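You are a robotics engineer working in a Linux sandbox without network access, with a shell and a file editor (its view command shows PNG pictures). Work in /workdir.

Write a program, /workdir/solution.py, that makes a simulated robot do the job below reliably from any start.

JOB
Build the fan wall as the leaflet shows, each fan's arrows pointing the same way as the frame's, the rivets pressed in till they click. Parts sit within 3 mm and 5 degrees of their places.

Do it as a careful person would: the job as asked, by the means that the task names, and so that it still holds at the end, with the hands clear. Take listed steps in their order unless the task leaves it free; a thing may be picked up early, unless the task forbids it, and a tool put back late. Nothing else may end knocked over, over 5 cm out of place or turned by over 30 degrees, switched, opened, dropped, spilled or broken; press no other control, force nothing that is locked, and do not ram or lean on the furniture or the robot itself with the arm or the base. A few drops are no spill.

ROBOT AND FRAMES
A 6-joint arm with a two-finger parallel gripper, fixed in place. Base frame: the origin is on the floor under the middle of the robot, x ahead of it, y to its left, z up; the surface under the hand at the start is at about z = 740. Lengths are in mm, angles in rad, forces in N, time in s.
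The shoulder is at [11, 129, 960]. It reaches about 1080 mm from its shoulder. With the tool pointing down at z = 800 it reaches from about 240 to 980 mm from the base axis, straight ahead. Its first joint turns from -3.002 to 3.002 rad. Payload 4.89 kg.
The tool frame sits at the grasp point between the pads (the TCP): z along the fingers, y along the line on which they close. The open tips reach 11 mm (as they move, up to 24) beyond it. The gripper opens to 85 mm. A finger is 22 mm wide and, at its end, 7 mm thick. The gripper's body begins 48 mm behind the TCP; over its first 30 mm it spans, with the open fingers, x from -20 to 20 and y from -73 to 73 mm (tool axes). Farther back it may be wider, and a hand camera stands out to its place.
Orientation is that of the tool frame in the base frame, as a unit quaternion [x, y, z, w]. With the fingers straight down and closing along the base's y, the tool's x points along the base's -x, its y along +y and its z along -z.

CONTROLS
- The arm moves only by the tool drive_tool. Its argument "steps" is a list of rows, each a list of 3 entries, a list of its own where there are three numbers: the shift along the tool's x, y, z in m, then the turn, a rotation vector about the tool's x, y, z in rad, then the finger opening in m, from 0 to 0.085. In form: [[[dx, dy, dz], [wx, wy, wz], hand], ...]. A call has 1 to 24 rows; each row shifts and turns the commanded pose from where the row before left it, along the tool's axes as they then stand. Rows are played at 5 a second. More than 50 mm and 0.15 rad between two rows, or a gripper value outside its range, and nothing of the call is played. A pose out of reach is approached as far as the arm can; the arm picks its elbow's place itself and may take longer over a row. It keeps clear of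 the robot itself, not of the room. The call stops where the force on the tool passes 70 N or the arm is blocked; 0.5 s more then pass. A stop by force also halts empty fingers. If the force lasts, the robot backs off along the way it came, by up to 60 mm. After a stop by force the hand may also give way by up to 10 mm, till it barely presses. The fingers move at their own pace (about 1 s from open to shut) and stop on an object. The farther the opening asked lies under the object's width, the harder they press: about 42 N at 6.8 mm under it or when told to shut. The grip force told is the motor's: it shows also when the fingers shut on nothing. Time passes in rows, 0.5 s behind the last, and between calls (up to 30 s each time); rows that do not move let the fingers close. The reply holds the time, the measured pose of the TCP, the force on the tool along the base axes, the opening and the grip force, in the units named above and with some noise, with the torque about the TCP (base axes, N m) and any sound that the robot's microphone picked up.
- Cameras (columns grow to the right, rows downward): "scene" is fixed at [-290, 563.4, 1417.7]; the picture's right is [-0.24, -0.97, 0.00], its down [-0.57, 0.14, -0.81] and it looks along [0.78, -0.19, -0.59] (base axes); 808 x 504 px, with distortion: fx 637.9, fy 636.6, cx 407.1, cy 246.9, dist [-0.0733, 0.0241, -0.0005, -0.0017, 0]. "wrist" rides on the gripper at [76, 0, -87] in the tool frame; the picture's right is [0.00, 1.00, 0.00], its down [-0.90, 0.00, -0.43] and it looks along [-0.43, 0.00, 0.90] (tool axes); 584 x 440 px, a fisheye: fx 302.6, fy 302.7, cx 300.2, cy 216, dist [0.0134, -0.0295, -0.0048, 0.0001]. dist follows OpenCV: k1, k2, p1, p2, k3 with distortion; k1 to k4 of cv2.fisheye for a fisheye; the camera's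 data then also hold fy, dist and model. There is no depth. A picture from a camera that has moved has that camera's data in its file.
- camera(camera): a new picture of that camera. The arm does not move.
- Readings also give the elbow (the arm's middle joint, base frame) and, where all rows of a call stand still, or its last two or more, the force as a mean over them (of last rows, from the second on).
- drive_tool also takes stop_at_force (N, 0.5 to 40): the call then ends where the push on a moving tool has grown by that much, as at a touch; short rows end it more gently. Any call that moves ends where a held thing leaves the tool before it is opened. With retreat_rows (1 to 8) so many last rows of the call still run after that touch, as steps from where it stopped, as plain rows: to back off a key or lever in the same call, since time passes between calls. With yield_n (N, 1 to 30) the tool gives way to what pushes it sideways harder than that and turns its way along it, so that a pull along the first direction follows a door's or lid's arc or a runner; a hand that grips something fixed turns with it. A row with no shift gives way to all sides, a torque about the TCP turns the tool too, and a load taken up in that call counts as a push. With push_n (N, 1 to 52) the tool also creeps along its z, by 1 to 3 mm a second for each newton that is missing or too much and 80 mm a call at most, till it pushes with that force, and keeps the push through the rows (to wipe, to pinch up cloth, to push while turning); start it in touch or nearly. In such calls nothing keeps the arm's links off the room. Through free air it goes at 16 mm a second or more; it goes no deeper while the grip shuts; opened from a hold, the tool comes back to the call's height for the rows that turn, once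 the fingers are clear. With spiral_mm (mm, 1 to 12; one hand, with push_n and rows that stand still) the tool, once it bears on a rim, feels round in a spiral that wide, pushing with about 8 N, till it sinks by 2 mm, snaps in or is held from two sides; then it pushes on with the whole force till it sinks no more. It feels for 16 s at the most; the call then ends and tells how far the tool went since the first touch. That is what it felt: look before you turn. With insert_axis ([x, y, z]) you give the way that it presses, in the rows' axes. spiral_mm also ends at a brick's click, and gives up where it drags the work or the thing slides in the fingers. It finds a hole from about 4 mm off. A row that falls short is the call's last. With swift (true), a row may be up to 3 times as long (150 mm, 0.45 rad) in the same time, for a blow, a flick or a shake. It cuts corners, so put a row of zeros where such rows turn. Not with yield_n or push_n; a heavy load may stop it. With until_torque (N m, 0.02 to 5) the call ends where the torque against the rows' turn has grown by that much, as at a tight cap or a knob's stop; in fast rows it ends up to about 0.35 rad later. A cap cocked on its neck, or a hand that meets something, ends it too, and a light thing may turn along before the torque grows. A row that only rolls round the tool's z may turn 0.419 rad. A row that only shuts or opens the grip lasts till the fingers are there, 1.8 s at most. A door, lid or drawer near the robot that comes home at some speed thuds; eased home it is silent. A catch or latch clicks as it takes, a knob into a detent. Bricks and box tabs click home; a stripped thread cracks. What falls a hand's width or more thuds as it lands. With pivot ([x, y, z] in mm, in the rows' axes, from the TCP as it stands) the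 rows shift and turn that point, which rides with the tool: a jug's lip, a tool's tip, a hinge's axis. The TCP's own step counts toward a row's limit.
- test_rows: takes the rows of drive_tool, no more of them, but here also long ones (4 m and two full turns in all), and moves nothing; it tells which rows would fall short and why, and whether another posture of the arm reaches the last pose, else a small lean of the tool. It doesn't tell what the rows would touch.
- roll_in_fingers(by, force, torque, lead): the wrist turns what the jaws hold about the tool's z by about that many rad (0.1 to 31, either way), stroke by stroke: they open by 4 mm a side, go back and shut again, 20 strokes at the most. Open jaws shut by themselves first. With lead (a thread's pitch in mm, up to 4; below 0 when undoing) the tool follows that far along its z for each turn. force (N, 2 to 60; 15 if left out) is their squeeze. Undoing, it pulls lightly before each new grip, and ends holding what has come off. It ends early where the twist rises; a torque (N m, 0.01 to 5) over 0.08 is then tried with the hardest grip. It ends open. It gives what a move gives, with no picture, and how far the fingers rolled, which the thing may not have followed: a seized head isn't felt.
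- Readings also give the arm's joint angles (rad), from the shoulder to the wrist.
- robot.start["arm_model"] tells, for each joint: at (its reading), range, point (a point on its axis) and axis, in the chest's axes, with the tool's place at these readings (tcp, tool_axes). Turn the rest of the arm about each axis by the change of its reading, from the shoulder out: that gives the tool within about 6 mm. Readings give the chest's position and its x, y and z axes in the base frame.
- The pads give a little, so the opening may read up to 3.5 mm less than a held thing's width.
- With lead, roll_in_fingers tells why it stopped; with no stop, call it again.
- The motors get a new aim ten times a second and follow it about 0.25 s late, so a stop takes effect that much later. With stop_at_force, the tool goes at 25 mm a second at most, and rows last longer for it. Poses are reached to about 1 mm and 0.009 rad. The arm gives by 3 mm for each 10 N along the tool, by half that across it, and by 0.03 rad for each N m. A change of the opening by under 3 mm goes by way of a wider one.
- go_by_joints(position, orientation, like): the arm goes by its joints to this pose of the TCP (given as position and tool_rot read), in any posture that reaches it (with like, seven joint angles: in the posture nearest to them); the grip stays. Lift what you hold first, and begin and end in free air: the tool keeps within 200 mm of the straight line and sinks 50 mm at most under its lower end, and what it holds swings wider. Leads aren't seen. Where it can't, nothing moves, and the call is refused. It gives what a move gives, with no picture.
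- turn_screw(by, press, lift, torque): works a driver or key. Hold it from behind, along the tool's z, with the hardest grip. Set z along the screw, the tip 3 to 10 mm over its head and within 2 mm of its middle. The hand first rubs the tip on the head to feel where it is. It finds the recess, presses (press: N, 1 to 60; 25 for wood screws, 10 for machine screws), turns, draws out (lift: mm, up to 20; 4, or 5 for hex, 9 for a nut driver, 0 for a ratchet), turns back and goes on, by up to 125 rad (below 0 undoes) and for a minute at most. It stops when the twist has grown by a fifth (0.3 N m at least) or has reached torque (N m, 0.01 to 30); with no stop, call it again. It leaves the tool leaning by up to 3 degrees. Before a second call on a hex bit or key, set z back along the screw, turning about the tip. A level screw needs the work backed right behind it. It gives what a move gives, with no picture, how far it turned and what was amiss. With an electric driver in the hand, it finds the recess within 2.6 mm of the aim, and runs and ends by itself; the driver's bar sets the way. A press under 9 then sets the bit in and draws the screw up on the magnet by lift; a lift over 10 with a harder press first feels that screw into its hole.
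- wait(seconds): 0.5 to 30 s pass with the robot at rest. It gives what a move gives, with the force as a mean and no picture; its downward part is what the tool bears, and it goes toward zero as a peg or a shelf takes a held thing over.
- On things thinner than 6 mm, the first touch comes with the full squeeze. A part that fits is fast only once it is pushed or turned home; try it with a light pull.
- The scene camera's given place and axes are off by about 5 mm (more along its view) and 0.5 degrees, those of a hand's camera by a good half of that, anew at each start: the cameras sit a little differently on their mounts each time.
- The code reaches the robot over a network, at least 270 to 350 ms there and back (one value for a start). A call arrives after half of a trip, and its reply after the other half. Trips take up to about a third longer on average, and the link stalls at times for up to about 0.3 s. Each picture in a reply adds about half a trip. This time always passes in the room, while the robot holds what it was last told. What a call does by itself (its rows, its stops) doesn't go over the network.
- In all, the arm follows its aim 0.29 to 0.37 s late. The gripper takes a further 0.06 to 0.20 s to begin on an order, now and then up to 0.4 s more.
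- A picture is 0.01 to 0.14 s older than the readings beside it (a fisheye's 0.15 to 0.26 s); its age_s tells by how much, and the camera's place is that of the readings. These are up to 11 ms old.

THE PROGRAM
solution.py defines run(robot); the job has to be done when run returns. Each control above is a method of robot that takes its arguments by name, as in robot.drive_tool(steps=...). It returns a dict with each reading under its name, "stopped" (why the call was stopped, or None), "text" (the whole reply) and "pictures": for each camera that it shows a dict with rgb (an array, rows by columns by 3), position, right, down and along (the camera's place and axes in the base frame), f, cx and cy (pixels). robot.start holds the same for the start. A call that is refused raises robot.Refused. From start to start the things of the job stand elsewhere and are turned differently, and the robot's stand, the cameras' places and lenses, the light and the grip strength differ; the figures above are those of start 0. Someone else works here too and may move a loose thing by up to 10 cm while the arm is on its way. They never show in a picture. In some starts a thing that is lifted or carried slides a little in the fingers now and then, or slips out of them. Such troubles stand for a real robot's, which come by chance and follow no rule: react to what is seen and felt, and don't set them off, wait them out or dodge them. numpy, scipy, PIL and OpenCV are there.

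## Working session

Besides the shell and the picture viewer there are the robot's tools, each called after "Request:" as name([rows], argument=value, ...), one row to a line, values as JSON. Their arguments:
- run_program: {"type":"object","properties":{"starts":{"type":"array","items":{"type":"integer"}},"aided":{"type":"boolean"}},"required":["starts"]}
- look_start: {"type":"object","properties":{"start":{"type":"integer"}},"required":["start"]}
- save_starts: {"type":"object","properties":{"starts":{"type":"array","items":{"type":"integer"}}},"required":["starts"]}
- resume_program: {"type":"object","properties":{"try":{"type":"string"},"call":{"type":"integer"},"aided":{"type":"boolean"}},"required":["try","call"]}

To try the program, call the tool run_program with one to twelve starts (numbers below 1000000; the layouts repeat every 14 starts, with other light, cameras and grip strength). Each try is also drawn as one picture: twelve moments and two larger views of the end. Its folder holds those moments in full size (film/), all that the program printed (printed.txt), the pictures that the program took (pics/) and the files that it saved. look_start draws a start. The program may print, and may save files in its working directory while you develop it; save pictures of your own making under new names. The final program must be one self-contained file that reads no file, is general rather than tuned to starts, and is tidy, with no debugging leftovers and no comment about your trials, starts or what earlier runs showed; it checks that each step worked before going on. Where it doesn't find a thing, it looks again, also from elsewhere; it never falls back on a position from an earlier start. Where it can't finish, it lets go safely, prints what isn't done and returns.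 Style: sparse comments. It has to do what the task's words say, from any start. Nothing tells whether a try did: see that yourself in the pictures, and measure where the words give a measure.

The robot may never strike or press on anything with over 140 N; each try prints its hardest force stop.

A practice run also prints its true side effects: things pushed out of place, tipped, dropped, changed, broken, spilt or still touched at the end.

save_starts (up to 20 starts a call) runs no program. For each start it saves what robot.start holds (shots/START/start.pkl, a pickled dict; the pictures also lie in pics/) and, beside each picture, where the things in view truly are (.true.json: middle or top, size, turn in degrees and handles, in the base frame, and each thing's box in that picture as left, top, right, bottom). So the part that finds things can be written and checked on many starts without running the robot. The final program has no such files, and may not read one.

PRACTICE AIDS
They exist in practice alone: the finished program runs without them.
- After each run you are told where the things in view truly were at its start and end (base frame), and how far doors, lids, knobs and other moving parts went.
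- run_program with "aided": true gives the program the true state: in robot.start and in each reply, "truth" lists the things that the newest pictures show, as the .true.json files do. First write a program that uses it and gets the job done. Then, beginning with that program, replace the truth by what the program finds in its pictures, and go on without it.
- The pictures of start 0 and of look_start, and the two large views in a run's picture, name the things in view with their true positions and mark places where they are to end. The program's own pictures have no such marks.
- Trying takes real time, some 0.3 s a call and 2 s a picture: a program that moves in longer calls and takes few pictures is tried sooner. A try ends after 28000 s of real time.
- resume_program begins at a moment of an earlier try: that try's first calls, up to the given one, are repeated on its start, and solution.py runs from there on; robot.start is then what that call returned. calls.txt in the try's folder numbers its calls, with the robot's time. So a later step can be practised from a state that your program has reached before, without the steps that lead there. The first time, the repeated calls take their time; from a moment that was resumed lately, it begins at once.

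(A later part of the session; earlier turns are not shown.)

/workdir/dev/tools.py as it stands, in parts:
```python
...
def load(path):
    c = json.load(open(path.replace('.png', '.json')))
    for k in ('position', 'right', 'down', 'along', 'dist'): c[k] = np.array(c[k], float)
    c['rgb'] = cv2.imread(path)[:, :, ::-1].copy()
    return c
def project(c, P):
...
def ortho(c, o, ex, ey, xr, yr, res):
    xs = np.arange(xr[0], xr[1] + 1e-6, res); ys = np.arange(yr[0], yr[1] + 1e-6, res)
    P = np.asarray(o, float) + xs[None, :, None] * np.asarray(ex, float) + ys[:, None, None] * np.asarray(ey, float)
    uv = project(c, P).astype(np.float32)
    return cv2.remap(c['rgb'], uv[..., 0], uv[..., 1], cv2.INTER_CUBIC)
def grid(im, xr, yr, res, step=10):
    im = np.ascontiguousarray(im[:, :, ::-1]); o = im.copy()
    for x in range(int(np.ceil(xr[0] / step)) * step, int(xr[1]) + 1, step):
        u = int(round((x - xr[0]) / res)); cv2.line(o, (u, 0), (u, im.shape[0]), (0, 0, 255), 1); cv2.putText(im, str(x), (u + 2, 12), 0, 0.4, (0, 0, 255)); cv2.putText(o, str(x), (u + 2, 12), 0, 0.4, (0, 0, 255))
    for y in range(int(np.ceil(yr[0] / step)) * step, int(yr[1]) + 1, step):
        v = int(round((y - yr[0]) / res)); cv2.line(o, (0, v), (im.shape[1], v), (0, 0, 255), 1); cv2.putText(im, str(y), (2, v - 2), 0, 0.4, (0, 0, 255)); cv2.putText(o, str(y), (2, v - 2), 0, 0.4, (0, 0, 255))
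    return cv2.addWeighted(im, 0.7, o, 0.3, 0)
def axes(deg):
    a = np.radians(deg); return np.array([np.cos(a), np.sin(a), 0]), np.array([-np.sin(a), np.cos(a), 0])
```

```bash
cd /workdir; cat runs/005_start0/printed.txt | cut -c1-170
```

```text
 cmd [500. 480. 950.] err [ 0.7 -1.7  1.2] rot [1.  2.6 5.4] 2.0 [0.618, 0.426, 0.0, 1.546, 1.97, 1.567, -0.225] None
wait [ 0.3 -1.9  1. ]
wait [ 0.3 -2.   1. ]
wait [ 0.3 -1.9  1. ]
zero cmd [500. 480. 950.] err [ 0.3 -1.9  1. ] rot [5.5 2.4 0.9] 7.2 [0.616, 0.426, 0.0, 1.55, 1.976, 1.566, -0.223] None
[0.5, 0, 0] cmd [500.5 480.  950. ] err [-0.2 -2.   1. ] rot [5.5 2.4 0.9] 8.3 [0.616, 0.426, 0.0, 1.55, 1.976, 1.566, -0.223] None
[0.5, 0, 0] cmd [501. 480. 950.] err [ 0.6 -1.3  0.7] rot [2.8 3.5 0.9] 9.4 [0.616, 0.428, 0.0, 1.546, 1.974, 1.566, -0.223] None
[0.5, 0, 0] cmd [501.5 480.  950. ] err [ 0.  -1.3  0.8] rot [5.5 2.4 0.9] 10.7 [0.616, 0.428, 0.0, 1.546, 1.974, 1.566, -0.223] None
[0.5, 0, 0] cmd [502. 480. 950.] err [ 0.6 -0.5  0.7] rot [2.8 3.5 0.9] 11.9 [0.616, 0.431, 0.0, 1.541, 1.972, 1.566, -0.223] None
[0.5, 0, 0] cmd [502.5 480.  950. ] err [ 0.3 -0.5 -0.2] rot [2.8 3.5 0.9] 13.1 [0.616, 0.433, 0.0, 1.543, 1.974, 1.566, -0.223] None
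[-0.5, 0, 0] cmd [502. 480. 950.] err [ 0.8 -0.5 -0.1] rot [5.5 2.4 0.9] 14.2 [0.616, 0.431, 0.0, 1.543, 1.974, 1.566, -0.223] None
[-0.5, 0, 0] cmd [501.5 480.  950. ] err [ 0.  -0.3  0. ] rot [5.5 2.4 0.9] 15.3 [0.618, 0.431, 0.0, 1.545, 1.976, 1.566, -0.222] None
[-0.5, 0, 0] cmd [501. 480. 950.] err [-0.2 -0.1  1.2] rot [5.5 2.4 0.9] 16.4 [0.62, 0.429, 0.0, 1.545, 1.974, 1.566, -0.222] None
[-0.5, 0, 0] cmd [500.5 480.  950. ] err [ 0.1 -0.1 -0.1] rot [2.8 3.5 0.9] 17.6 [0.62, 0.429, 0.0, 1.546, 1.976, 1.566, -0.222] None
[-0.5, 0, 0] cmd [500. 480. 950.] err [-0.4  0.5  1.2] rot [5.5 2.4 0.9] 18.7 [0.62, 0.428, 0.0, 1.546, 1.974, 1.566, -0.22] None
[0, 0, -2] cmd [500. 480. 948.] err [ 0.7 -0.1  0.9] rot [2.8 3.5 0.9] 19.8 [0.62, 0.431, 0.0, 1.546, 1.977, 1.566, -0.222] None
[0, 0, -2] cmd [500. 480. 946.] err [-0.3  0.2  0.9] rot [2.8 3.5 0.9] 20.9 [0.62, 0.431, 0.0, 1.552, 1.983, 1.566, -0.22] None
[0, 0, -2] cmd [500. 480. 944.] err [-0.1  0.2  0.8] rot [2.8 3.5 0.9] 22.1 [0.62, 0.433, 0.0, 1.555, 1.988, 1.566, -0.22] None
[0, 0, -2] cmd [500. 480. 942.] err [-0.1  1.1  0.9] rot [2.8 3.5 0.9] 23.2 [0.621, 0.438, 0.0, 1.553, 1.991, 1.566, -0.218] None
[0, 0, -2] cmd [500. 480. 940.] err [0.  1.2 0.8] rot [2.8 3.5 0.9] 24.3 [0.621, 0.44, 0.0, 1.557, 1.997, 1.566, -0.218] None
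[0, 0, -2] cmd [500. 480. 938.] err [-0.1  1.1  0. ] rot [2.8 3.5 0.9] 25.5 [0.621, 0.442, 0.0, 1.56, 2.002, 1.566, -0.218] None
[0, 0, 2] cmd [500. 480. 940.] err [0.  1.2 1. ] rot [5.5 2.4 0.9] 26.7 [0.621, 0.438, 0.0, 1.557, 1.997, 1.566, -0.218] None
[0, 0, 2] cmd [500. 480. 942.] err [-0.2 -0.1  1.2] rot [5.5 2.4 0.9] 27.8 [0.62, 0.435, 0.0, 1.557, 1.991, 1.566, -0.22] None
[0, 0, 2] cmd [500. 480. 944.] err [-0.3  0.2 -0.1] rot [5.5 2.4 0.9] 29.0 [0.62, 0.435, 0.0, 1.555, 1.99, 1.566, -0.22] None
[0, 0, 2] cmd [500. 480. 946.] err [-0.3  0.   0. ] rot [5.5 2.4 0.9] 30.1 [0.62, 0.433, 0.0, 1.553, 1.984, 1.566, -0.22] None
[0, 1, 0] cmd [500. 481. 946.] err [-0.2  0.  -0.2] rot [2.8 3.5 0.9] 31.2 [0.621, 0.435, 0.0, 1.55, 1.984, 1.566, -0.218] None
[0, 1, 0] cmd [500. 482. 946.] err [-0.2 -1.  -0.1] rot [5.5 2.4 0.9] 32.3 [0.621, 0.435, 0.0, 1.55, 1.984, 1.566, -0.218] None
[0, 1, 0] cmd [500. 483. 946.] err [ 0.1 -0.8 -0.1] rot [2.8 3.5 0.9] 33.5 [0.623, 0.436, 0.0, 1.546, 1.983, 1.566, -0.218] None
[0, 1, 0] cmd [500. 484. 946.] err [-0.6 -0.8  0. ] rot [2.8 3.5 0.9] 34.6 [0.625, 0.436, 0.0, 1.546, 1.983, 1.566, -0.215] None
[0, -1, 0] cmd [500. 483. 946.] err [-0.6  0.2  0. ] rot [5.5 2.4 0.9] 35.8 [0.625, 0.436, 0.0, 1.546, 1.983, 1.566, -0.216] None
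[0, -1, 0] cmd [500. 482. 946.] err [0.3 0.1 0. ] rot [5.5 2.4 0.9] 37.0 [0.621, 0.436, 0.0, 1.548, 1.983, 1.566, -0.218] None
[0, -1, 0] cmd [500. 481. 946.] err [0.3 1.1 0. ] rot [2.8 3.5 0.9] 38.1 [0.623, 0.436, 0.0, 1.546, 1.983, 1.566, -0.218] None
[0, -1, 0] cmd [500. 480. 946.] err [-0.1  0.8  1. ] rot [5.5 2.4 0.9] 39.2 [0.621, 0.433, 0.0, 1.55, 1.983, 1.566, -0.22] None
far cmd [540. 480. 946.] err [0.3 0.8 1.6] rot [4.7 4.3 2.8] 40.4 [0.585, 0.496, 0.0, 1.452, 1.944, 1.566, -0.255] None
back cmd [500. 480. 946.] err [-2.1  1.   1.1] rot [ 4.5 -0.2  0.9] 41.6 [0.623, 0.429, 0.0, 1.555, 1.986, 1.567, -0.216] None
far cmd [540. 480. 946.] err [-1.8  2.   0.9] rot [-1.8 -0.8  0.9] 42.9 [0.592, 0.494, 0.0, 1.457, 1.951, 1.571, -0.25] None
back cmd [500. 480. 946.] err [-1.4  1.5  0.9] rot [-0.2 -4.5  0.9] 44.0 [0.625, 0.431, 0.0, 1.553, 1.988, 1.573, -0.215] None
far cmd [540. 480. 946.] err [-0.7  0.3  0.2] rot [0.  0.  2.8] 45.2 [0.588, 0.494, 0.0, 1.459, 1.951, 1.571, -0.253] None
back cmd [500. 480. 946.] err [-0.4  0.9 -1.3] rot [-0.2 -4.5  0.9] 46.4 [0.623, 0.433, 0.0, 1.555, 1.991, 1.573, -0.216] None
up cmd [500. 480. 986.] err [-0.5  0.7 -1.7] rot [-1.  -2.6  0.9] 47.5 [0.623, 0.4, 0.0, 1.497, 1.899, 1.573, -0.216] None
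dn cmd [500. 480. 946.] err [-1.4  1.2  0.2] rot [-1.  -2.6  2.8] 48.8 [0.625, 0.433, 0.0, 1.552, 1.984, 1.573, -0.215] None
up cmd [500. 480. 986.] err [-0.4  2.  -0.9] rot [ 0.8 -1.8  2.8] 49.9 [0.625, 0.401, 0.0, 1.492, 1.895, 1.573, -0.215] None
dn cmd [500. 480. 946.] err [-0.3  1.6 -1.6] rot [-1.  -2.6  2.8] 51.1 [0.625, 0.436, 0.0, 1.552, 1.99, 1.571, -0.216] None
up cmd [500. 480. 986.] err [ 1.2 -0.1 -0.3] rot [ 0.8 -1.8  2.8] 52.2 [0.621, 0.4, 0.0, 1.492, 1.895, 1.571, -0.22] None
dn cmd [500. 480. 946.] err [ 0.7 -2.2 -0.9] rot [-1.8 -0.8  2.8] 53.4 [0.618, 0.431, 0.0, 1.557, 1.99, 1.571, -0.222] None
rz+ cmd [500. 480. 946.] err [ 0.1 -0.7 -0.7] rot [-1.  -2.6 -2.2] 54.5 [0.621, 0.431, 0.0, 1.557, 1.99, 1.573, -0.211] None
rz+ cmd [500. 480. 946.] err [-0.1 -1.1  0.4] rot [-1.  -2.6  1.8] 55.7 [0.621, 0.431, 0.0, 1.555, 1.988, 1.573, -0.211] None
rz+ cmd [500. 480. 946.] err [-0.2 -1.1  0.3] rot [ 0.8 -1.8 -2.3] 56.8 [0.621, 0.431, 0.0, 1.555, 1.988, 1.573, -0.202] None
rz+ cmd [500. 480. 946.] err [-0.1 -1.1  0.3] rot [ 0.8 -1.8 -0.9] 57.9 [0.621, 0.431, 0.0, 1.555, 1.988, 1.573, -0.202] None
rz- cmd [500. 480. 946.] err [-0.1 -1.1  0.3] rot [ 0.8 -1.8 -4.9] 59.0 [0.621, 0.431, 0.0, 1.555, 1.988, 1.573, -0.202] None
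rz- cmd [500. 480. 946.] err [ 1.1 -0.4  1.3] rot [ 0.8 -1.8  1.8] 60.2 [0.621, 0.433, 0.0, 1.55, 1.983, 1.573, -0.211] None
rz- cmd [500. 480. 946.] err [0.1 0.  1.3] rot [ 0.8 -1.8 -2.2] 61.3 [0.621, 0.431, 0.0, 1.552, 1.984, 1.573, -0.209] None
rz- cmd [500. 480. 946.] err [0.2 0.  1.3] rot [ 0.8 -1.8  2.8] 62.5 [0.621, 0.431, 0.0, 1.552, 1.984, 1.573, -0.218] None
 cmd [500. 480. 930.] err [ 0.1 -1.2  0.4] rot [ 0.8 -1.8  2.8] 63.6 [0.62, 0.447, 0.0, 1.576, 2.025, 1.571, -0.22] None
 cmd [518.9 504.2 930. ] err [-1.1 -0.3  0.3] rot [ 4.4 -4.7  4.4] 65.3 [0.663, 0.771, 0.0, 0.988, 1.328, 1.646, -0.162] None
view cmd [518.9 504.2 888.8] err [-0.5 -2.3 -0.9] rot [0.6 2.6 2.7] 66.9 [0.66, 0.799, 0.0, 1.049, 1.41, 1.646, -0.164] None
taken
[ 7.546e+01  4.000e-02 -8.720e+01] [-4.308e-01 -4.000e-04  9.024e-01] [-5.e-04  1.e+00  2.e-04]
 cmd [518.9 504.2 930. ] err [-1.2 -0.3 -0.5] rot [1.6 0.5 2.1] 68.7 [0.663, 0.775, 0.0, 0.983, 1.321, 1.646, -0.162] None
 cmd [497.2 481.7 930. ] err [ 0.  -0.7  0.8] rot [-0.2 -0.6  0.3] 72.0 [0.59, 0.445, 0.0, 1.573, 1.995, 1.478, 1.321] None
view cmd [497.2 481.7 894.1] err [-0.5 -1.1  1. ] rot [0.7 1.2 4. ] 73.6 [0.59, 0.483, 0.0, 1.616, 2.075, 1.478, 1.319] None
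taken
[ 76.06   1.22 -86.89] [-0.4315 -0.0014  0.9022] [-0.0014  1.      0.0011]
 cmd [497.2 481.7 930. ] err [-2.7 -0.5 -0.4] rot [ 1.8 -1.4  3.9] 75.3 [0.593, 0.443, 0.0, 1.58, 2.0, 1.478, 1.323] None
 cmd [501.1 498.5 930. ] err [-0.7 -0.3 -0.4] rot [-1.9  0.8  0.4] 77.8 [0.642, 0.476, 0.0, 1.532, 2.014, 1.567, 2.388] None
view cmd [501.1 498.5 911.8] err [ 0.7 -0.8  0.3] rot [-0.6 -0.7  3.2] 79.4 [0.641, 0.496, 0.0, 1.553, 2.054, 1.567, 2.384] None
taken
[ 77.11   0.44 -86.85] [-0.4318 -0.      0.9019] [-7.0000e-04  1.0001e+00 -3.0000e-04]
 cmd [501.1 498.5 930. ] err [-0.1 -1.8  0.9] rot [-0.6 -0.7  3.2] 81.0 [0.641, 0.473, 0.0, 1.534, 2.012, 1.567, 2.382] None
 cmd [498.8 480.3 930. ] err [ 2.2 11.1  0.8] rot [ -22.5   68.2 1453.5] 83.2 [0.642, 0.456, 0.0, 1.573, 2.063, 1.59, 3.06] None
view cmd [498.8 480.3 894.1] err [1.1 7.9 1.7] rot [ -22.6   68.2 1455.3] 84.7 [0.639, 0.489, 0.0, 1.621, 2.145, 1.588, 3.056] None
taken
[ 7.723e+01  3.000e-02 -8.684e+01] [-4.305e-01  3.000e-04  9.027e-01] [-1.e-04  1.e+00 -4.e-04]
 cmd [498.8 480.3 930. ] err [1.7 9.3 1.7] rot [ -23.4   66.1 1455.3] 86.5 [0.641, 0.45, 0.0, 1.576, 2.063, 1.59, 3.058] None
 cmd [559.2 399.6 930. ] err [-56.6  89.3   0.5] rot [-413.1 -374.4 2971.6] 87.7 [0.635, 0.456, 0.0, 1.569, 2.054, 1.583, 3.061] None
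view cmd [559.2 399.6 865. ] err [-38.1 106.8   5.4] rot [-413.1 -374.4 2971.6] 89.3 [0.639, 0.578, 0.0, 1.548, 2.155, 1.583, 3.065] None
taken
[ 77.29   0.15 -86.84] [-4.312e-01 -9.000e-04  9.022e-01] [2.000e-04 9.999e-01 1.000e-03]
 cmd [559.2 399.6 930. ] err [-56.4  90.3   0.3] rot [-414.5 -378.3 2970.7] 91.2 [0.635, 0.456, 0.0, 1.571, 2.058, 1.583, 3.061] None
 cmd [409.8 547.9 930. ] err [100.6 -67.3   0.3] rot [  347.1   127.7 -2428.9] 92.4 [0.611, 0.452, 0.0, 1.578, 2.059, 1.566, 3.061] None
view cmd [409.8 547.9 865.1] err [112.5 -56.    4.5] rot [  347.1   127.7 -2428.9] 94.1 [0.614, 0.557, 0.0, 1.588, 2.175, 1.567, 3.065] None
taken
[ 77.13   0.13 -86.79] [-0.4302  0.0011  0.9027] [ 4.e-04  1.e+00 -1.e-03]
 cmd [409.8 547.9 930. ] err [100.2 -68.5   1.2] rot [  349.7   130.2 -2428.6] 95.9 [0.611, 0.449, 0.0, 1.581, 2.061, 1.567, 3.06] None
 cmd [554.9 469.4 930. ] err [-202.3  -18.2  -39.5] rot [  349.6   130.2 -2425.1] 98.5 [0.597, 0.209, 0.0, 2.374, 3.089, 1.257, 2.248] None
view cmd [554.9 469.4 865. ] err [-187.7   -4.9  -38.7] rot [  344.6   133.6 -2426.1] 100.2 [0.602, 0.433, 0.0, 2.346, 3.285, 1.258, 2.257] None
taken
[ 76.7    0.73 -86.18] [-4.326e-01  7.000e-04  9.016e-01] [-9.0e-04  1.0e+00 -1.2e-03]
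 cmd [554.9 469.4 930. ] err [-202.1  -17.2  -40.9] rot [  344.6   133.6 -2426.1] 102.2 [0.599, 0.215, 0.0, 2.37, 3.091, 1.257, 2.251] None
 cmd [460.8 543.9 930. ] err [  8.9 -92.9 -13.6] rot [  350.8   133.7 -2428.1] 104.3 [0.442, 0.293, 0.0, 1.974, 2.454, 1.148, 1.306] None
view cmd [460.8 543.9 865. ] err [ 23.1 -80.1 -11.3] rot [  352.4   131.6 -2430. ] 106.0 [0.45, 0.443, 0.0, 1.969, 2.606, 1.152, 1.319] None
taken
[ 75.92   1.21 -86.63] [-0.4292 -0.0013  0.9032] [-7.0e-04  1.0e+00  1.1e-03]
 cmd [460.8 543.9 875. ] err [ 20.6 -81.9 -11.5] rot [  352.4   131.6 -2430. ] 108.9 [0.45, 0.419, 0.0, 1.972, 2.585, 1.152, 1.319] None
60.5 0.0
taken
 cmd [460.8 543.9 885. ] err [ 18.9 -83.7 -11.8] rot [  352.4   131.6 -2430. ] 111.7 [0.449, 0.396, 0.0, 1.974, 2.562, 1.152, 1.318] None
40.5 0.0
taken
 cmd [460.8 543.9 895. ] err [ 16.3 -84.3 -12.9] rot [  352.4   131.6 -2430. ] 114.6 [0.45, 0.375, 0.0, 1.974, 2.541, 1.152, 1.318] None
20.7 0.1
taken
 cmd [460.8 543.9 905. ] err [ 14.7 -86.4 -13. ] rot [  352.4   131.6 -2430. ] 117.5 [0.447, 0.354, 0.0, 1.974, 2.519, 1.15, 1.316] None
4.3 0.0
taken
 cmd [460.8 543.9 915. ] err [ 12.1 -87.7 -13.6] rot [  352.4   131.6 -2430. ] 120.3 [0.447, 0.332, 0.0, 1.974, 2.496, 1.15, 1.316] None
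0.0 34.0
taken
```

```bash
cd /workdir; cat > dev/m2.py <<'EOF'
import sys,glob; sys.path.insert(0,'dev')
from tools import *
from scipy.optimize import least_squares
from scipy.spatial.transform import Rotation as Rot
from scipy.ndimage import map_coordinates
files=['runs/004_start0/pics/%03d_wrist.png'%n for n in (6,12,18,24,30,36)]+sorted(glob.glob('runs/005_start0/pics/*wrist.png'))[1:7]
cams=[load(f) for f in files]
P0=dict(x=498,y=481,yaw=-42,zb=746,zt=826,hy=15.5,hs=3.5,px=50,ex=150,pw=9,y0=-19,y1=39,ew=172,ay0=-51,ay1=-35,ay2=-25,aw=3.5,ah=11,bl=0,gy=15,gl=10,cx=0,cy=0,cz=0,rx=0,ry=0,rz=0,bx=0,by=0,bz=0)
def poly(pts,z,pol,step=2.0,margin=1.5,skip=()):
    P=[];T=[];S=[]
    pts=np.array(pts,float)
    for i in range(len(pts)):
        if i in skip: continue
        a,b=pts[i],pts[(i+1)%len(pts)]
        n=step[i] if isinstance(step,list) else step
        for t in (np.arange(n)+1)/(n+1):
            P.append([*(a+(b-a)*t),z]);T.append([*(b-a)/np.linalg.norm(b-a),0]);S.append(pol)
    return P,T,S
def rect(x0,x1,y0,y1): return [(x0,y0),(x1,y0),(x1,y1),(x0,y1)]
def model(p):
    L=[]
    for x in (-p['ex'],-p['px'],p['px'],p['ex']):
        L.append(poly(rect(x-p['hs'],x+p['hs'],p['hy']-p['hs'],p['hy']+p['hs']),p['zt'],-1,2))
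    for s in (-1,1):
        x=s*p['px']; L.append(poly(rect(x-p['pw'],x+p['pw'],p['y0'],p['y1']),p['zt'],1,[3,10,3,10]))
        xs=sorted([s*(p['ex']-p['pw']),s*p['ew']]); L.append(poly(rect(*xs,p['y0'],p['y1']),p['zt'],1,[6,10,6,10]))
    for x in (-100,0,100):
        L.append(poly([(x-p['aw'],p['ay0']),(x+p['aw'],p['ay0']),(x+p['aw'],p['ay1']),(x+p['ah'],p['ay1']),(x,p['ay2']),(x-p['ah'],p['ay1']),(x-p['aw'],p['ay1'])],p['zb'],-1,[1,4,1,4,4,1,4]))
    L.append(poly(rect(-180,180,-55,55),p['zb'],1,[30,10,30,10]))
    P,T,S=[np.concatenate([l[i] for l in L]) for i in range(3)]
    R=Rot.from_euler('z',p['yaw'],degrees=True).as_matrix()
    return P@R.T+[p['x'],p['y'],0],T@R.T,S,P
def corr(c,p,e=np.zeros(6)):
    A=np.array([c['right'],c['down'],c['along']]).T
    u,_,v=np.linalg.svd(A);A=u@v
    d=dict(c); d['position']=c['position']+A@[p['cx'],p['cy'],p['cz']]+e[:3]
    B=Rot.from_rotvec(e[3:]/1000).as_matrix()@A@Rot.from_rotvec(np.array([p['rx'],p['ry'],p['rz']])/1000).as_matrix()
    d['right'],d['down'],d['along']=B.T; return d
def hidden(c,p,Pl):
    R=Rot.from_euler('z',p['yaw'],degrees=True).as_matrix(); o=R.T@(c['position']-[p['x'],p['y'],0])
    h=np.zeros(len(Pl),bool); d=o-Pl
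    for x0,x1 in ((-174,-135),(-65,-35),(35,65),(135,174)):
        lo=np.array([x0,-21,750]);hi=np.array([x1,41,p['zt']-1])
        t0=(lo-Pl)/d;t1=(hi-Pl)/d
        a=np.minimum(t0,t1).max(1);b=np.maximum(t0,t1).min(1)
        h|=(a<b)&(b>0)&(a<1)
    return h
def measure(c,p,W):
    P,T,S,Pl=model(p); uv=project(c,P); t=project(c,P+T*0.5)-uv; t/=np.linalg.norm(t,axis=1)[:,None]
    n=np.c_[-t[:,1],t[:,0]]; inn=project(c,P+np.cross([0,0,1],T)*0.5)-uv
    n*=np.sign((n*inn).sum(1))[:,None]*S[:,None]
    s=np.arange(-W-1,W+1.01,0.25); Q=uv[:,None]+s[None,:,None]*n[:,None]
    g=cv2.GaussianBlur(c['rgb'][:,:,0].astype(np.float32),(0,0),0.6)
    pr=map_coordinates(g,[Q[...,1],Q[...,0]],order=3,mode='nearest'); gr=pr[:,4:]-pr[:,:-4]; s=s[2:-2]
    k=(gr*np.exp(-0.5*(s/W)**2))[:,1:-1].argmax(1)+1; i=np.arange(len(k)); a,b,d=gr[i,k-1],gr[i,k],gr[i,k+1]
    off=s[k]+0.25*np.clip(0.5*(a-d)/(a-2*b+d-1e-9),-1,1)
    ok=(b>8)&~hidden(c,p,Pl)&(uv[:,0]>20)&(uv[:,0]<564)&(uv[:,1]>6)&(uv[:,1]<265)&(abs(off)<W-0.5)
    return ok,uv+off[:,None]*n,n
if __name__=='__main__':
  p=dict(P0); free=[k for k in p if k not in('bx','by','bz','gy','gl')]
  E=np.zeros((len(cams),6))
  for it,W in enumerate((7,5,3,2.5,2.5,2,2)):
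    M=[measure(corr(c,p,e),p,W) for c,e in zip(cams,E)]
    fr=free if it>1 else ['x','y','yaw','cx','cy','cz','rx','ry','rz']
    per=it>=5
    def res(v,parts=False):
        q=dict(p); q.update(zip(fr,v)); P=model(q)[0]; e=v[len(fr):].reshape(-1,6) if per else E
        r=[((project(corr(c,q,ee),P[ok])-m[ok])*n[ok]).sum(1)-q['bl'] for c,(ok,m,n),ee in zip(cams,M,e)]
        if parts: return r
        return np.concatenate(r+[e.ravel()*np.tile([.3,.3,.3,.1,.1,.1],len(cams))])
    s=least_squares(res,np.r_[[p[k] for k in fr],E.ravel() if per else []],loss='soft_l1',f_scale=0.3,x_scale='jac')
    p.update(zip(fr,s.x))
    if per: E=s.x[len(fr):].reshape(-1,6)
    print(it,[round(1.48*np.median(abs(r)),2) for r in res(s.x,True)],[len(r) for r in res(s.x,True)])
    if it in(4,6): print({k:round(float(v),2) for k,v in p.items()})
  print(E.round(2))
  out=[]
  for c,e,(ok,m,n) in list(zip(cams,E,M))[:12]:
    im=cv2.resize(c['rgb'][:300,:,::-1],None,fx=1.6,fy=1.6,interpolation=cv2.INTER_CUBIC)
    for u in project(corr(c,p,e),model(p)[0][ok]): cv2.circle(im,tuple(((u+.5)*1.6-.5).round().astype(int).tolist()),1,(0,0,255),-1)
    out.append(im)
  cv2.imwrite('v/a.png',np.vstack([np.hstack(out[i:i+2]) for i in range(4,12,2)]))
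EOF
time python3 dev/m2.py
```

```text
0 [np.float64(1.36), np.float64(1.28), np.float64(2.87), np.float64(2.64), np.float64(2.0), np.float64(1.33), np.float64(1.52), np.float64(2.02), np.float64(1.78), np.float64(1.73), np.float64(2.64), np.float64(1.94)] [256, 239, 176, 195, 108, 233, 201, 106, 178, 214, 88, 124]
1 [np.float64(1.19), np.float64(1.58), np.float64(3.07), np.float64(2.65), np.float64(1.23), np.float64(1.13), np.float64(1.54), np.float64(2.13), np.float64(1.62), np.float64(1.63), np.float64(2.61), np.float64(1.47)] [256, 240, 175, 187, 106, 238, 199, 106, 182, 229, 95, 133]
2 [np.float64(0.41), np.float64(0.34), np.float64(0.33), np.float64(0.34), np.float64(0.65), np.float64(0.35), np.float64(0.49), np.float64(0.26), np.float64(0.21), np.float64(0.23), np.float64(0.45), np.float64(0.45)] [256, 209, 133, 125, 84, 198, 187, 102, 160, 195, 62, 101]
3 [np.float64(0.47), np.float64(0.37), np.float64(0.35), np.float64(0.24), np.float64(0.64), np.float64(0.28), np.float64(0.44), np.float64(0.26), np.float64(0.21), np.float64(0.24), np.float64(0.39), np.float64(0.47)] [256, 239, 173, 179, 104, 236, 200, 106, 182, 221, 88, 130]
4 [np.float64(0.47), np.float64(0.34), np.float64(0.34), np.float64(0.26), np.float64(0.54), np.float64(0.26), np.float64(0.44), np.float64(0.27), np.float64(0.21), np.float64(0.24), np.float64(0.37), np.float64(0.47)] [256, 238, 174, 180, 97, 236, 200, 106, 182, 220, 88, 130]
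{'x': 499.1, 'y': 481.7, 'yaw': -41.69, 'zb': 742.59, 'zt': 825.38, 'hy': 12.15, 'hs': 3.69, 'px': 49.08, 'ex': 147.21, 'pw': 8.47, 'y0': -21.37, 'y1': 35.65, 'ew': 170.29, 'ay0': -51.35, 'ay1': -38.47, 'ay2': -25.82, 'aw': 3.53, 'ah': 11.27, 'bl': 0.31, 'gy': 15.0, 'gl': 10.0, 'cx': -1.3, 'cy': -1.9, 'cz': 3.54, 'rx': 2.21, 'ry': 0.79, 'rz': 0.06, 'bx': 0.0, 'by': 0.0, 'bz': 0.0}
5 [np.float64(0.2), np.float64(0.22), np.float64(0.16), np.float64(0.19), np.float64(0.22), np.float64(0.19), np.float64(0.2), np.float64(0.16), np.float64(0.17), np.float64(0.2), np.float64(0.24), np.float64(0.25)] [256, 237, 168, 176, 94, 234, 200, 101, 179, 218, 85, 129]
6 [np.float64(0.2), np.float64(0.18), np.float64(0.14), np.float64(0.19), np.float64(0.22), np.float64(0.13), np.float64(0.17), np.float64(0.1), np.float64(0.12), np.float64(0.14), np.float64(0.27), np.float64(0.2)] [250, 231, 181, 185, 110, 234, 196, 106, 181, 220, 87, 128]
{'x': 499.26, 'y': 481.86, 'yaw': -41.65, 'zb': 743.33, 'zt': 825.75, 'hy': 12.21, 'hs': 4.13, 'px': 49.88, 'ex': 149.72, 'pw': 8.27, 'y0': -21.5, 'y1': 35.72, 'ew': 172.59, 'ay0': -52.34, 'ay1': -39.35, 'ay2': -25.05, 'aw': 4.17, 'ah': 12.51, 'bl': 0.8, 'gy': 15.0, 'gl': 10.0, 'cx': -1.4, 'cy': -2.48, 'cz': 0.38, 'rx': -1.25, 'ry': 1.38, 'rz': -0.65, 'bx': 0.0, 'by': 0.0, 'bz': 0.0}
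[[-0.29  0.06  1.58 -0.1  -0.43 -0.18]
 [ 0.27  0.57 -0.1  -0.73 -0.73 -0.21]
 [ 1.73 -0.91 -0.57  0.17  0.27 -0.06]
 [-1.21  1.38 -0.45 -0.11 -0.84 -0.53]
 [ 0.11 -0.75  0.5   1.63 -1.95 -0.34]
 [-0.22 -0.09  0.46 -1.11 -0.12  0.27]
 [ 0.03 -0.05  0.11 -0.92 -0.96 -0.32]
 [-0.29 -0.62  0.41  3.64 -0.88  0.49]
 [ 0.25  0.11  0.36  1.38  1.08  0.03]
 [ 0.07  0.04 -0.13 -0.09 -0.02  0.12]
 [ 0.05  0.25 -1.19 -1.73 -0.66  0.75]
 [-0.07  0.18 -0.85 -1.55 -0.14  0.16]]
real	0m16.917s
user	0m14.076s
sys	0m0.359s
```

```bash
cd /workdir; python3 - <<'EOF'
s=open('dev/m2.py').read()
s=s.replace("bx=0,by=0,bz=0)","bx=0,by=0,bz=0,ap=100,L=180,Wd=55,df=0,du=0,dv=0,bl2=0)")
s=s.replace("for x in (-100,0,100):","for x in (-p['ap'],0,p['ap']):").replace("rect(-180,180,-55,55)","rect(-p['L'],p['L'],-p['Wd'],p['Wd'])")
s=s.replace("d['right'],d['down'],d['along']=B.T; return d","d['right'],d['down'],d['along']=B.T; d['f']=c['f']+p['df']; d['fy']=c['fy']+p['df']; d['cx']=c['cx']+p['du']; d['cy']=c['cy']+p['dv']; return d")
s=s.replace("hy=15.5","hy=12.2").replace("y0=-19,y1=39","y0=-21.5,y1=35.7").replace("ay1=-35","ay1=-39").replace("cx=0,cy=0","cx=-1.4,cy=-2.4").replace("x=498,y=481,yaw=-42,zb=746","x=499.2,y=481.8,yaw=-41.67,zb=744")
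s=s.replace("('bx','by','bz','gy','gl')","('bx','by','bz','gy','gl','bl2')+tuple(sys.argv[1:])").replace("enumerate((7,5,3,2.5,2.5,2,2))","enumerate((5,4,3,2.5,2.5,2,2))")
s=s.replace("[round(1.48*np.median(abs(r)),2) for","[round(float(1.48*np.median(abs(r))),2) for")
open('dev/m2.py','w').write(s)
EOF
python3 dev/m2.py df du dv | tail -17; python3 dev/m2.py | tail -17
```

```text
4 [0.27, 0.22, 0.24, 0.22, 0.46, 0.23, 0.35, 0.21, 0.25, 0.24, 0.29, 0.45] [256, 238, 184, 192, 108, 236, 199, 106, 182, 219, 86, 129]
{'x': 499.18, 'y': 481.77, 'yaw': -41.69, 'zb': 743.89, 'zt': 825.16, 'hy': 11.99, 'hs': 3.67, 'px': 49.02, 'ex': 147.04, 'pw': 8.48, 'y0': -21.51, 'y1': 35.49, 'ew': 170.09, 'ay0': -51.03, 'ay1': -38.19, 'ay2': -25.29, 'aw': 3.6, 'ah': 11.12, 'bl': 0.28, 'gy': 15.0, 'gl': 10.0, 'cx': -1.31, 'cy': -2.36, 'cz': 4.01, 'rx': -0.41, 'ry': 0.84, 'rz': 0.27, 'bx': 0.0, 'by': 0.0, 'bz': 0.0, 'ap': 98.14, 'L': 179.45, 'Wd': 54.67, 'df': 0.0, 'du': 0.0, 'dv': 0.0, 'bl2': 0.0}
5 [0.17, 0.15, 0.19, 0.16, 0.2, 0.17, 0.16, 0.12, 0.15, 0.17, 0.2, 0.2] [256, 237, 184, 192, 106, 236, 198, 106, 182, 220, 86, 128]
6 [0.18, 0.15, 0.18, 0.16, 0.2, 0.17, 0.17, 0.13, 0.15, 0.18, 0.19, 0.18] [256, 236, 184, 192, 109, 236, 198, 105, 182, 220, 86, 129]
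{'x': 499.48, 'y': 482.01, 'yaw': -41.65, 'zb': 744.3, 'zt': 825.51, 'hy': 11.93, 'hs': 3.68, 'px': 49.03, 'ex': 147.12, 'pw': 8.47, 'y0': -21.58, 'y1': 35.41, 'ew': 170.18, 'ay0': -51.04, 'ay1': -38.18, 'ay2': -25.29, 'aw': 3.61, 'ah': 11.1, 'bl': 0.29, 'gy': 15.0, 'gl': 10.0, 'cx': -1.37, 'cy': -2.23, 'cz': 3.55, 'rx': -0.67, 'ry': 1.17, 'rz': -0.51, 'bx': 0.0, 'by': 0.0, 'bz': 0.0, 'ap': 98.19, 'L': 179.45, 'Wd': 54.67, 'df': 0.0, 'du': 0.0, 'dv': 0.0, 'bl2': 0.0}
[[-0.05  0.16 -0.12  0.62 -0.65 -0.1 ]
 [ 0.11  0.35 -0.13 -0.06 -1.22 -0.14]
 [ 0.1   0.08 -0.1   0.24 -0.99 -0.54]
 [-0.09 -0.11  0.02  1.23 -0.97 -0.2 ]
 [-0.2  -0.22  0.58  1.08 -2.34 -0.2 ]
 [ 0.09  0.11 -0.12  0.01 -0.83  0.33]
 [ 0.02 -0.13  0.07 -0.01 -1.55 -0.31]
 [-0.35 -0.53  0.43  4.04 -2.18  0.56]
 [ 0.21  0.09  0.1   1.57 -0.2   0.15]
 [ 0.23  0.05 -0.12  0.5  -0.62  0.26]
 [ 0.04 -0.02 -0.36  0.14 -0.79  0.36]
 [-0.13  0.11 -0.17 -0.08 -0.38 -0.18]]
4 [0.28, 0.21, 0.22, 0.22, 0.41, 0.2, 0.33, 0.21, 0.27, 0.23, 0.28, 0.41] [256, 237, 184, 192, 108, 236, 199, 106, 182, 219, 86, 129]
{'x': 499.17, 'y': 481.77, 'yaw': -41.69, 'zb': 743.82, 'zt': 825.12, 'hy': 12.0, 'hs': 3.65, 'px': 49.03, 'ex': 147.05, 'pw': 8.49, 'y0': -21.53, 'y1': 35.51, 'ew': 170.09, 'ay0': -51.01, 'ay1': -38.16, 'ay2': -25.31, 'aw': 3.58, 'ah': 11.06, 'bl': 0.26, 'gy': 15.0, 'gl': 10.0, 'cx': -1.31, 'cy': -2.39, 'cz': 3.73, 'rx': 0.5, 'ry': 4.57, 'rz': 0.43, 'bx': 0.0, 'by': 0.0, 'bz': 0.0, 'ap': 98.14, 'L': 179.44, 'Wd': 54.68, 'df': 0.41, 'du': 1.12, 'dv': -0.27, 'bl2': 0.0}
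5 [0.17, 0.17, 0.17, 0.16, 0.2, 0.16, 0.15, 0.12, 0.16, 0.17, 0.21, 0.19] [256, 236, 184, 192, 107, 236, 198, 106, 182, 220, 85, 128]
6 [0.18, 0.17, 0.18, 0.15, 0.21, 0.17, 0.15, 0.13, 0.17, 0.18, 0.21, 0.19] [256, 236, 184, 193, 109, 236, 198, 106, 182, 220, 85, 129]
{'x': 499.48, 'y': 482.01, 'yaw': -41.64, 'zb': 744.13, 'zt': 825.46, 'hy': 11.94, 'hs': 3.68, 'px': 49.06, 'ex': 147.23, 'pw': 8.49, 'y0': -21.6, 'y1': 35.45, 'ew': 170.34, 'ay0': -51.08, 'ay1': -38.21, 'ay2': -25.33, 'aw': 3.61, 'ah': 11.09, 'bl': 0.28, 'gy': 15.0, 'gl': 10.0, 'cx': -1.39, 'cy': -2.27, 'cz': 3.6, 'rx': 0.64, 'ry': 5.08, 'rz': -0.5, 'bx': 0.0, 'by': 0.0, 'bz': 0.0, 'ap': 98.31, 'L': 179.7, 'Wd': 54.74, 'df': -0.21, 'du': 1.15, 'dv': -0.38, 'bl2': 0.0}
[[-0.06  0.19 -0.11  0.55 -0.76  0.05]
 [ 0.11  0.34 -0.17  0.02 -1.24 -0.01]
 [ 0.11  0.08 -0.08  0.07 -1.5  -0.32]
 [-0.07 -0.11  0.03  1.66 -0.48 -0.27]
 [-0.23 -0.24  0.64  0.81 -2.62 -0.56]
 [ 0.07  0.11 -0.11 -0.12 -0.85  0.34]
 [ 0.02 -0.13  0.05  0.1  -1.59 -0.17]
 [-0.38 -0.57  0.47  4.23 -2.45  0.08]
 [ 0.25  0.11  0.07  1.41 -0.16 -0.11]
 [ 0.23  0.07 -0.14  0.47 -0.57  0.41]
 [ 0.06 -0.03 -0.37  0.4  -0.75  0.57]
 [-0.13  0.12 -0.18  0.03 -0.49  0.02]]
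```

```bash
cd /workdir; cat > dev/m3.py <<'EOF'
import sys,glob; sys.path.insert(0,'dev')
from tools import *
from m2 import corr,P0
p=dict(P0,cx=-1.31,cy=-2.36,cz=3.9,rx=-0.41,ry=0.84,rz=0.27)
def L(f): return corr(load(f),p)
if __name__=='__main__':
    ex,ey=axes(-41.69); o=np.array([499.18,481.77,0]); ez=np.array([0,0,1.])
    R='runs/004_start0/pics/%03d_wrist.png'
    out=[]
    for n,x0 in ((18,30),(24,-150)):
        xr,yr=(x0,x0+140),(-30,42)
        out.append(grid(ortho(L(R%n),o+ez*825,ex,ey,xr,yr,0.1),xr,yr,0.1,5))
    cv2.imwrite('v/a.png',np.vstack(out))
    out=[]
    for n,x in ((30,49+8.3+4),(18,49+8.3+4),(24,-49-8.3-4)):
        xr,yr=(-28,42),(-10,88)
        out.append(grid(ortho(L(R%n),o+ex*x+ez*825,ey,-ez,xr,yr,0.12),xr,yr,0.12,5))
    cv2.imwrite('v/b.png',np.hstack(out))
EOF
python3 dev/m3.py
```

```text
(no output)
```

View /workdir/v/a.png

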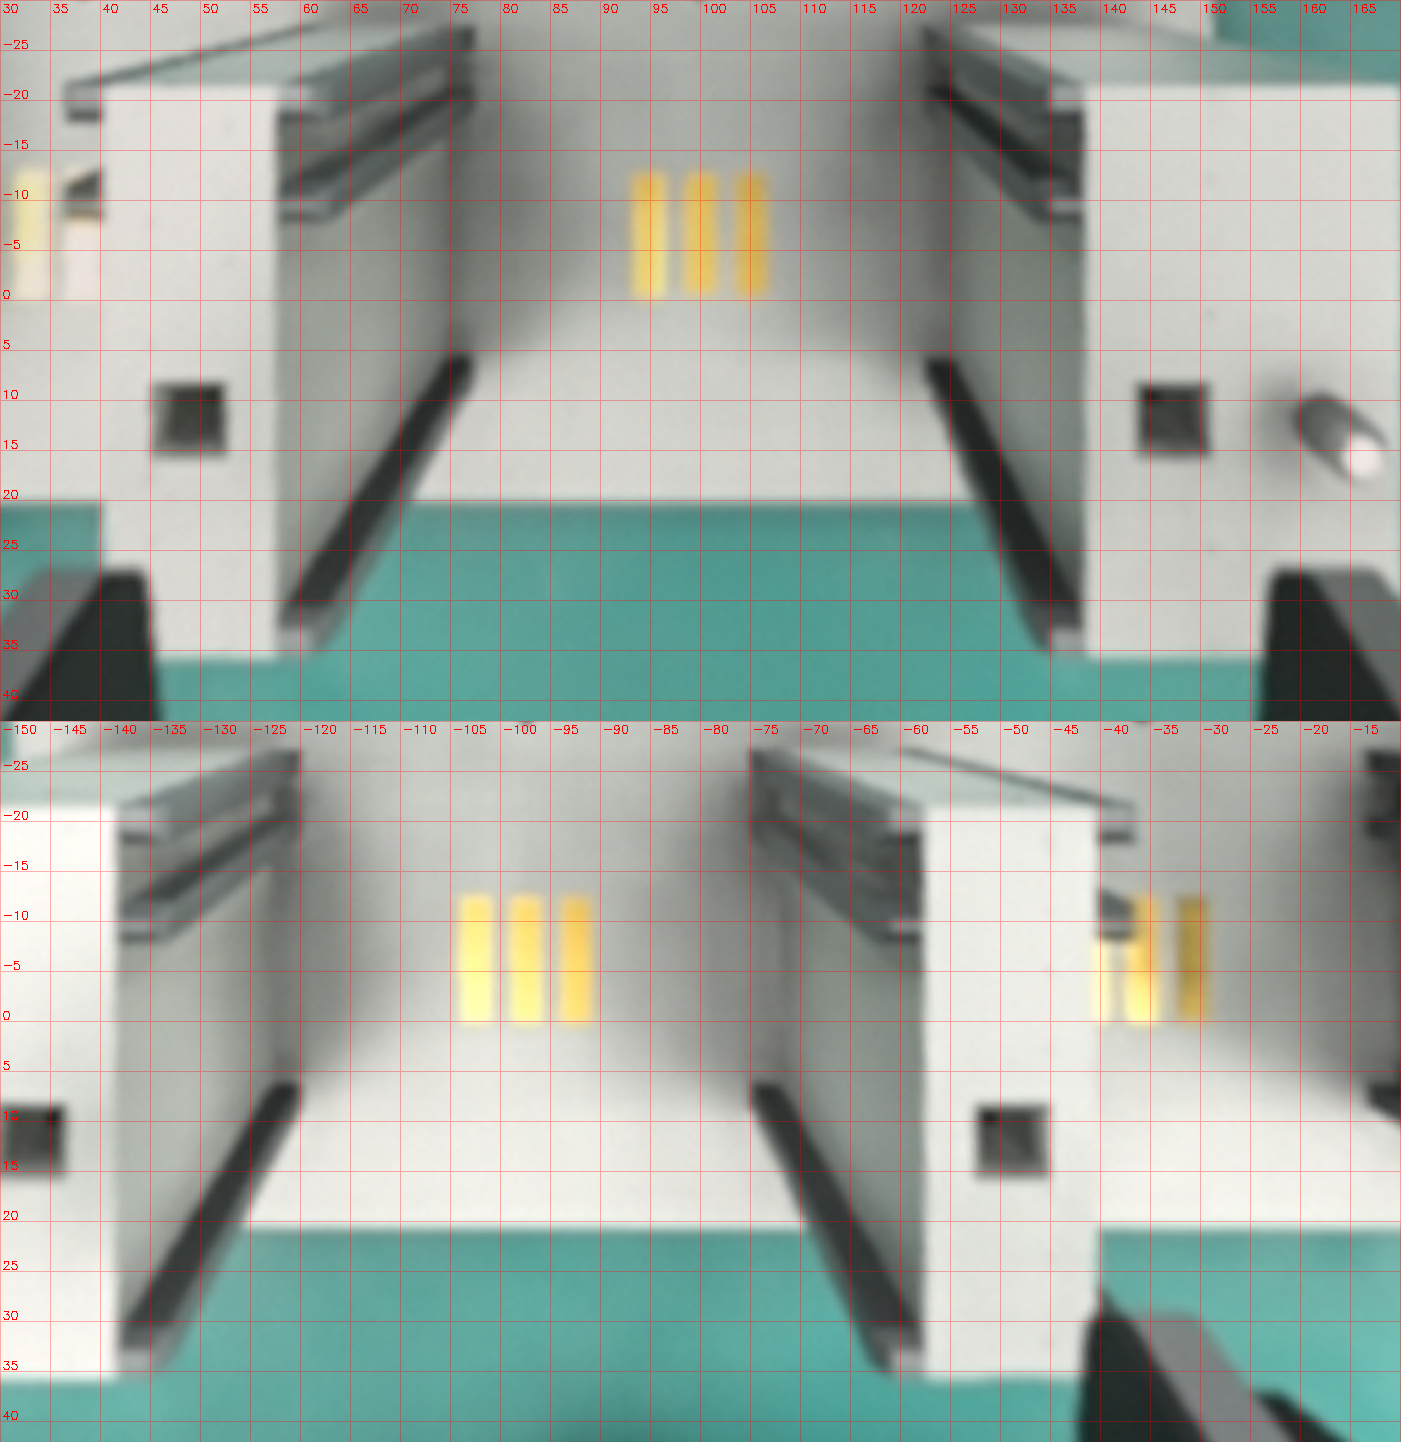

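View /workdir/v/b.png

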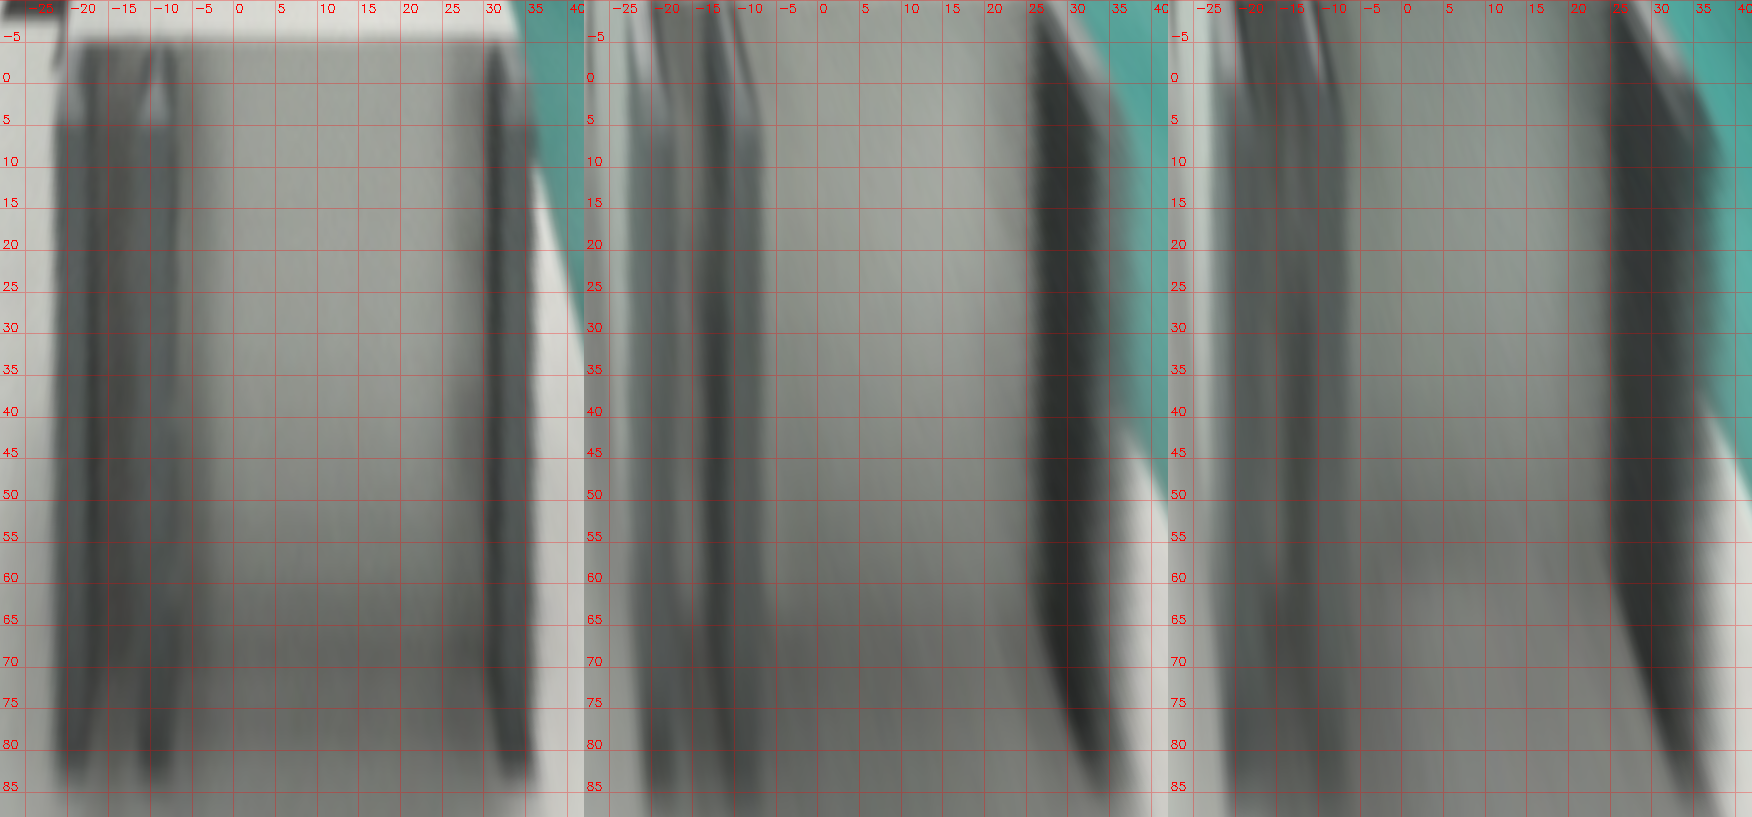

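```bash
cd /workdir; cat > dev/m4.py <<'EOF'
import sys,glob; sys.path.insert(0,'dev')
from tools import *
from m3 import L
R='runs/004_start0/pics/%03d_wrist.png'; ez=np.array([0,0,1.]); b=np.array([.85,.3,0])
def V(n,o,e1,e2,xr,yr,res,st=5): return grid(ortho(L(R%n),np.array(o)+b,e1,e2,xr,yr,res),xr,yr,res,st)
def stack(ims,ax):
    if ax==0: w=max(i.shape[1] for i in ims); return np.vstack([cv2.copyMakeBorder(i,0,0,0,w-i.shape[1],0) for i in ims])
    h=max(i.shape[0] for i in ims); return np.hstack([cv2.copyMakeBorder(i,0,h-i.shape[0],0,0,0) for i in ims])
if __name__=='__main__':
    ex,ey=axes(-50)
    a=stack([V(67,[389,399,748],ex,ey,(-180,180),(-25,25),0.2,10),V(6,[389,399,748],ex,ey,(-180,180),(-25,25),0.2,10),V(24,[389,399,748],ex,ey,(-180,0),(-25,25),0.1,5),
       stack([V(67,[389,399,776],ex,ey,(-40,40),(-25,25),0.1),V(67,np.array([389,399,740])-ey*6,ex,-ez,(-40,40),(-45,5),0.1)],1)],0)
    cv2.imwrite('v/a.png',a)
    ex,ey=axes(-21); ex2,ey2=axes(-109); ex3,ey3=axes(-45)
    a=stack([stack([V(42,np.array([750,186,740])-ey*2.5,ex,-ez,(-50,50),(-110,0),0.15),V(48,[766,228,843],ex,ey,(-55,55),(-60,60),0.18),V(48,[766,228,746],ex,ey,(-55,55),(-70,70),0.2)],1),
      stack([V(73,[258,613,820],ex2,ey2,(-45,45),(-25,25),0.12),V(60,[549,247,748.5],ex2,ey2,(-20,20),(-22,22),0.08,2)],1),V(54,[661,166,766],ex3,ey3,(-95,95),(-25,25),0.12)],0)
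    cv2.imwrite('v/b.png',a)
EOF
python3 dev/m4.py
```

```text
(no output)
```

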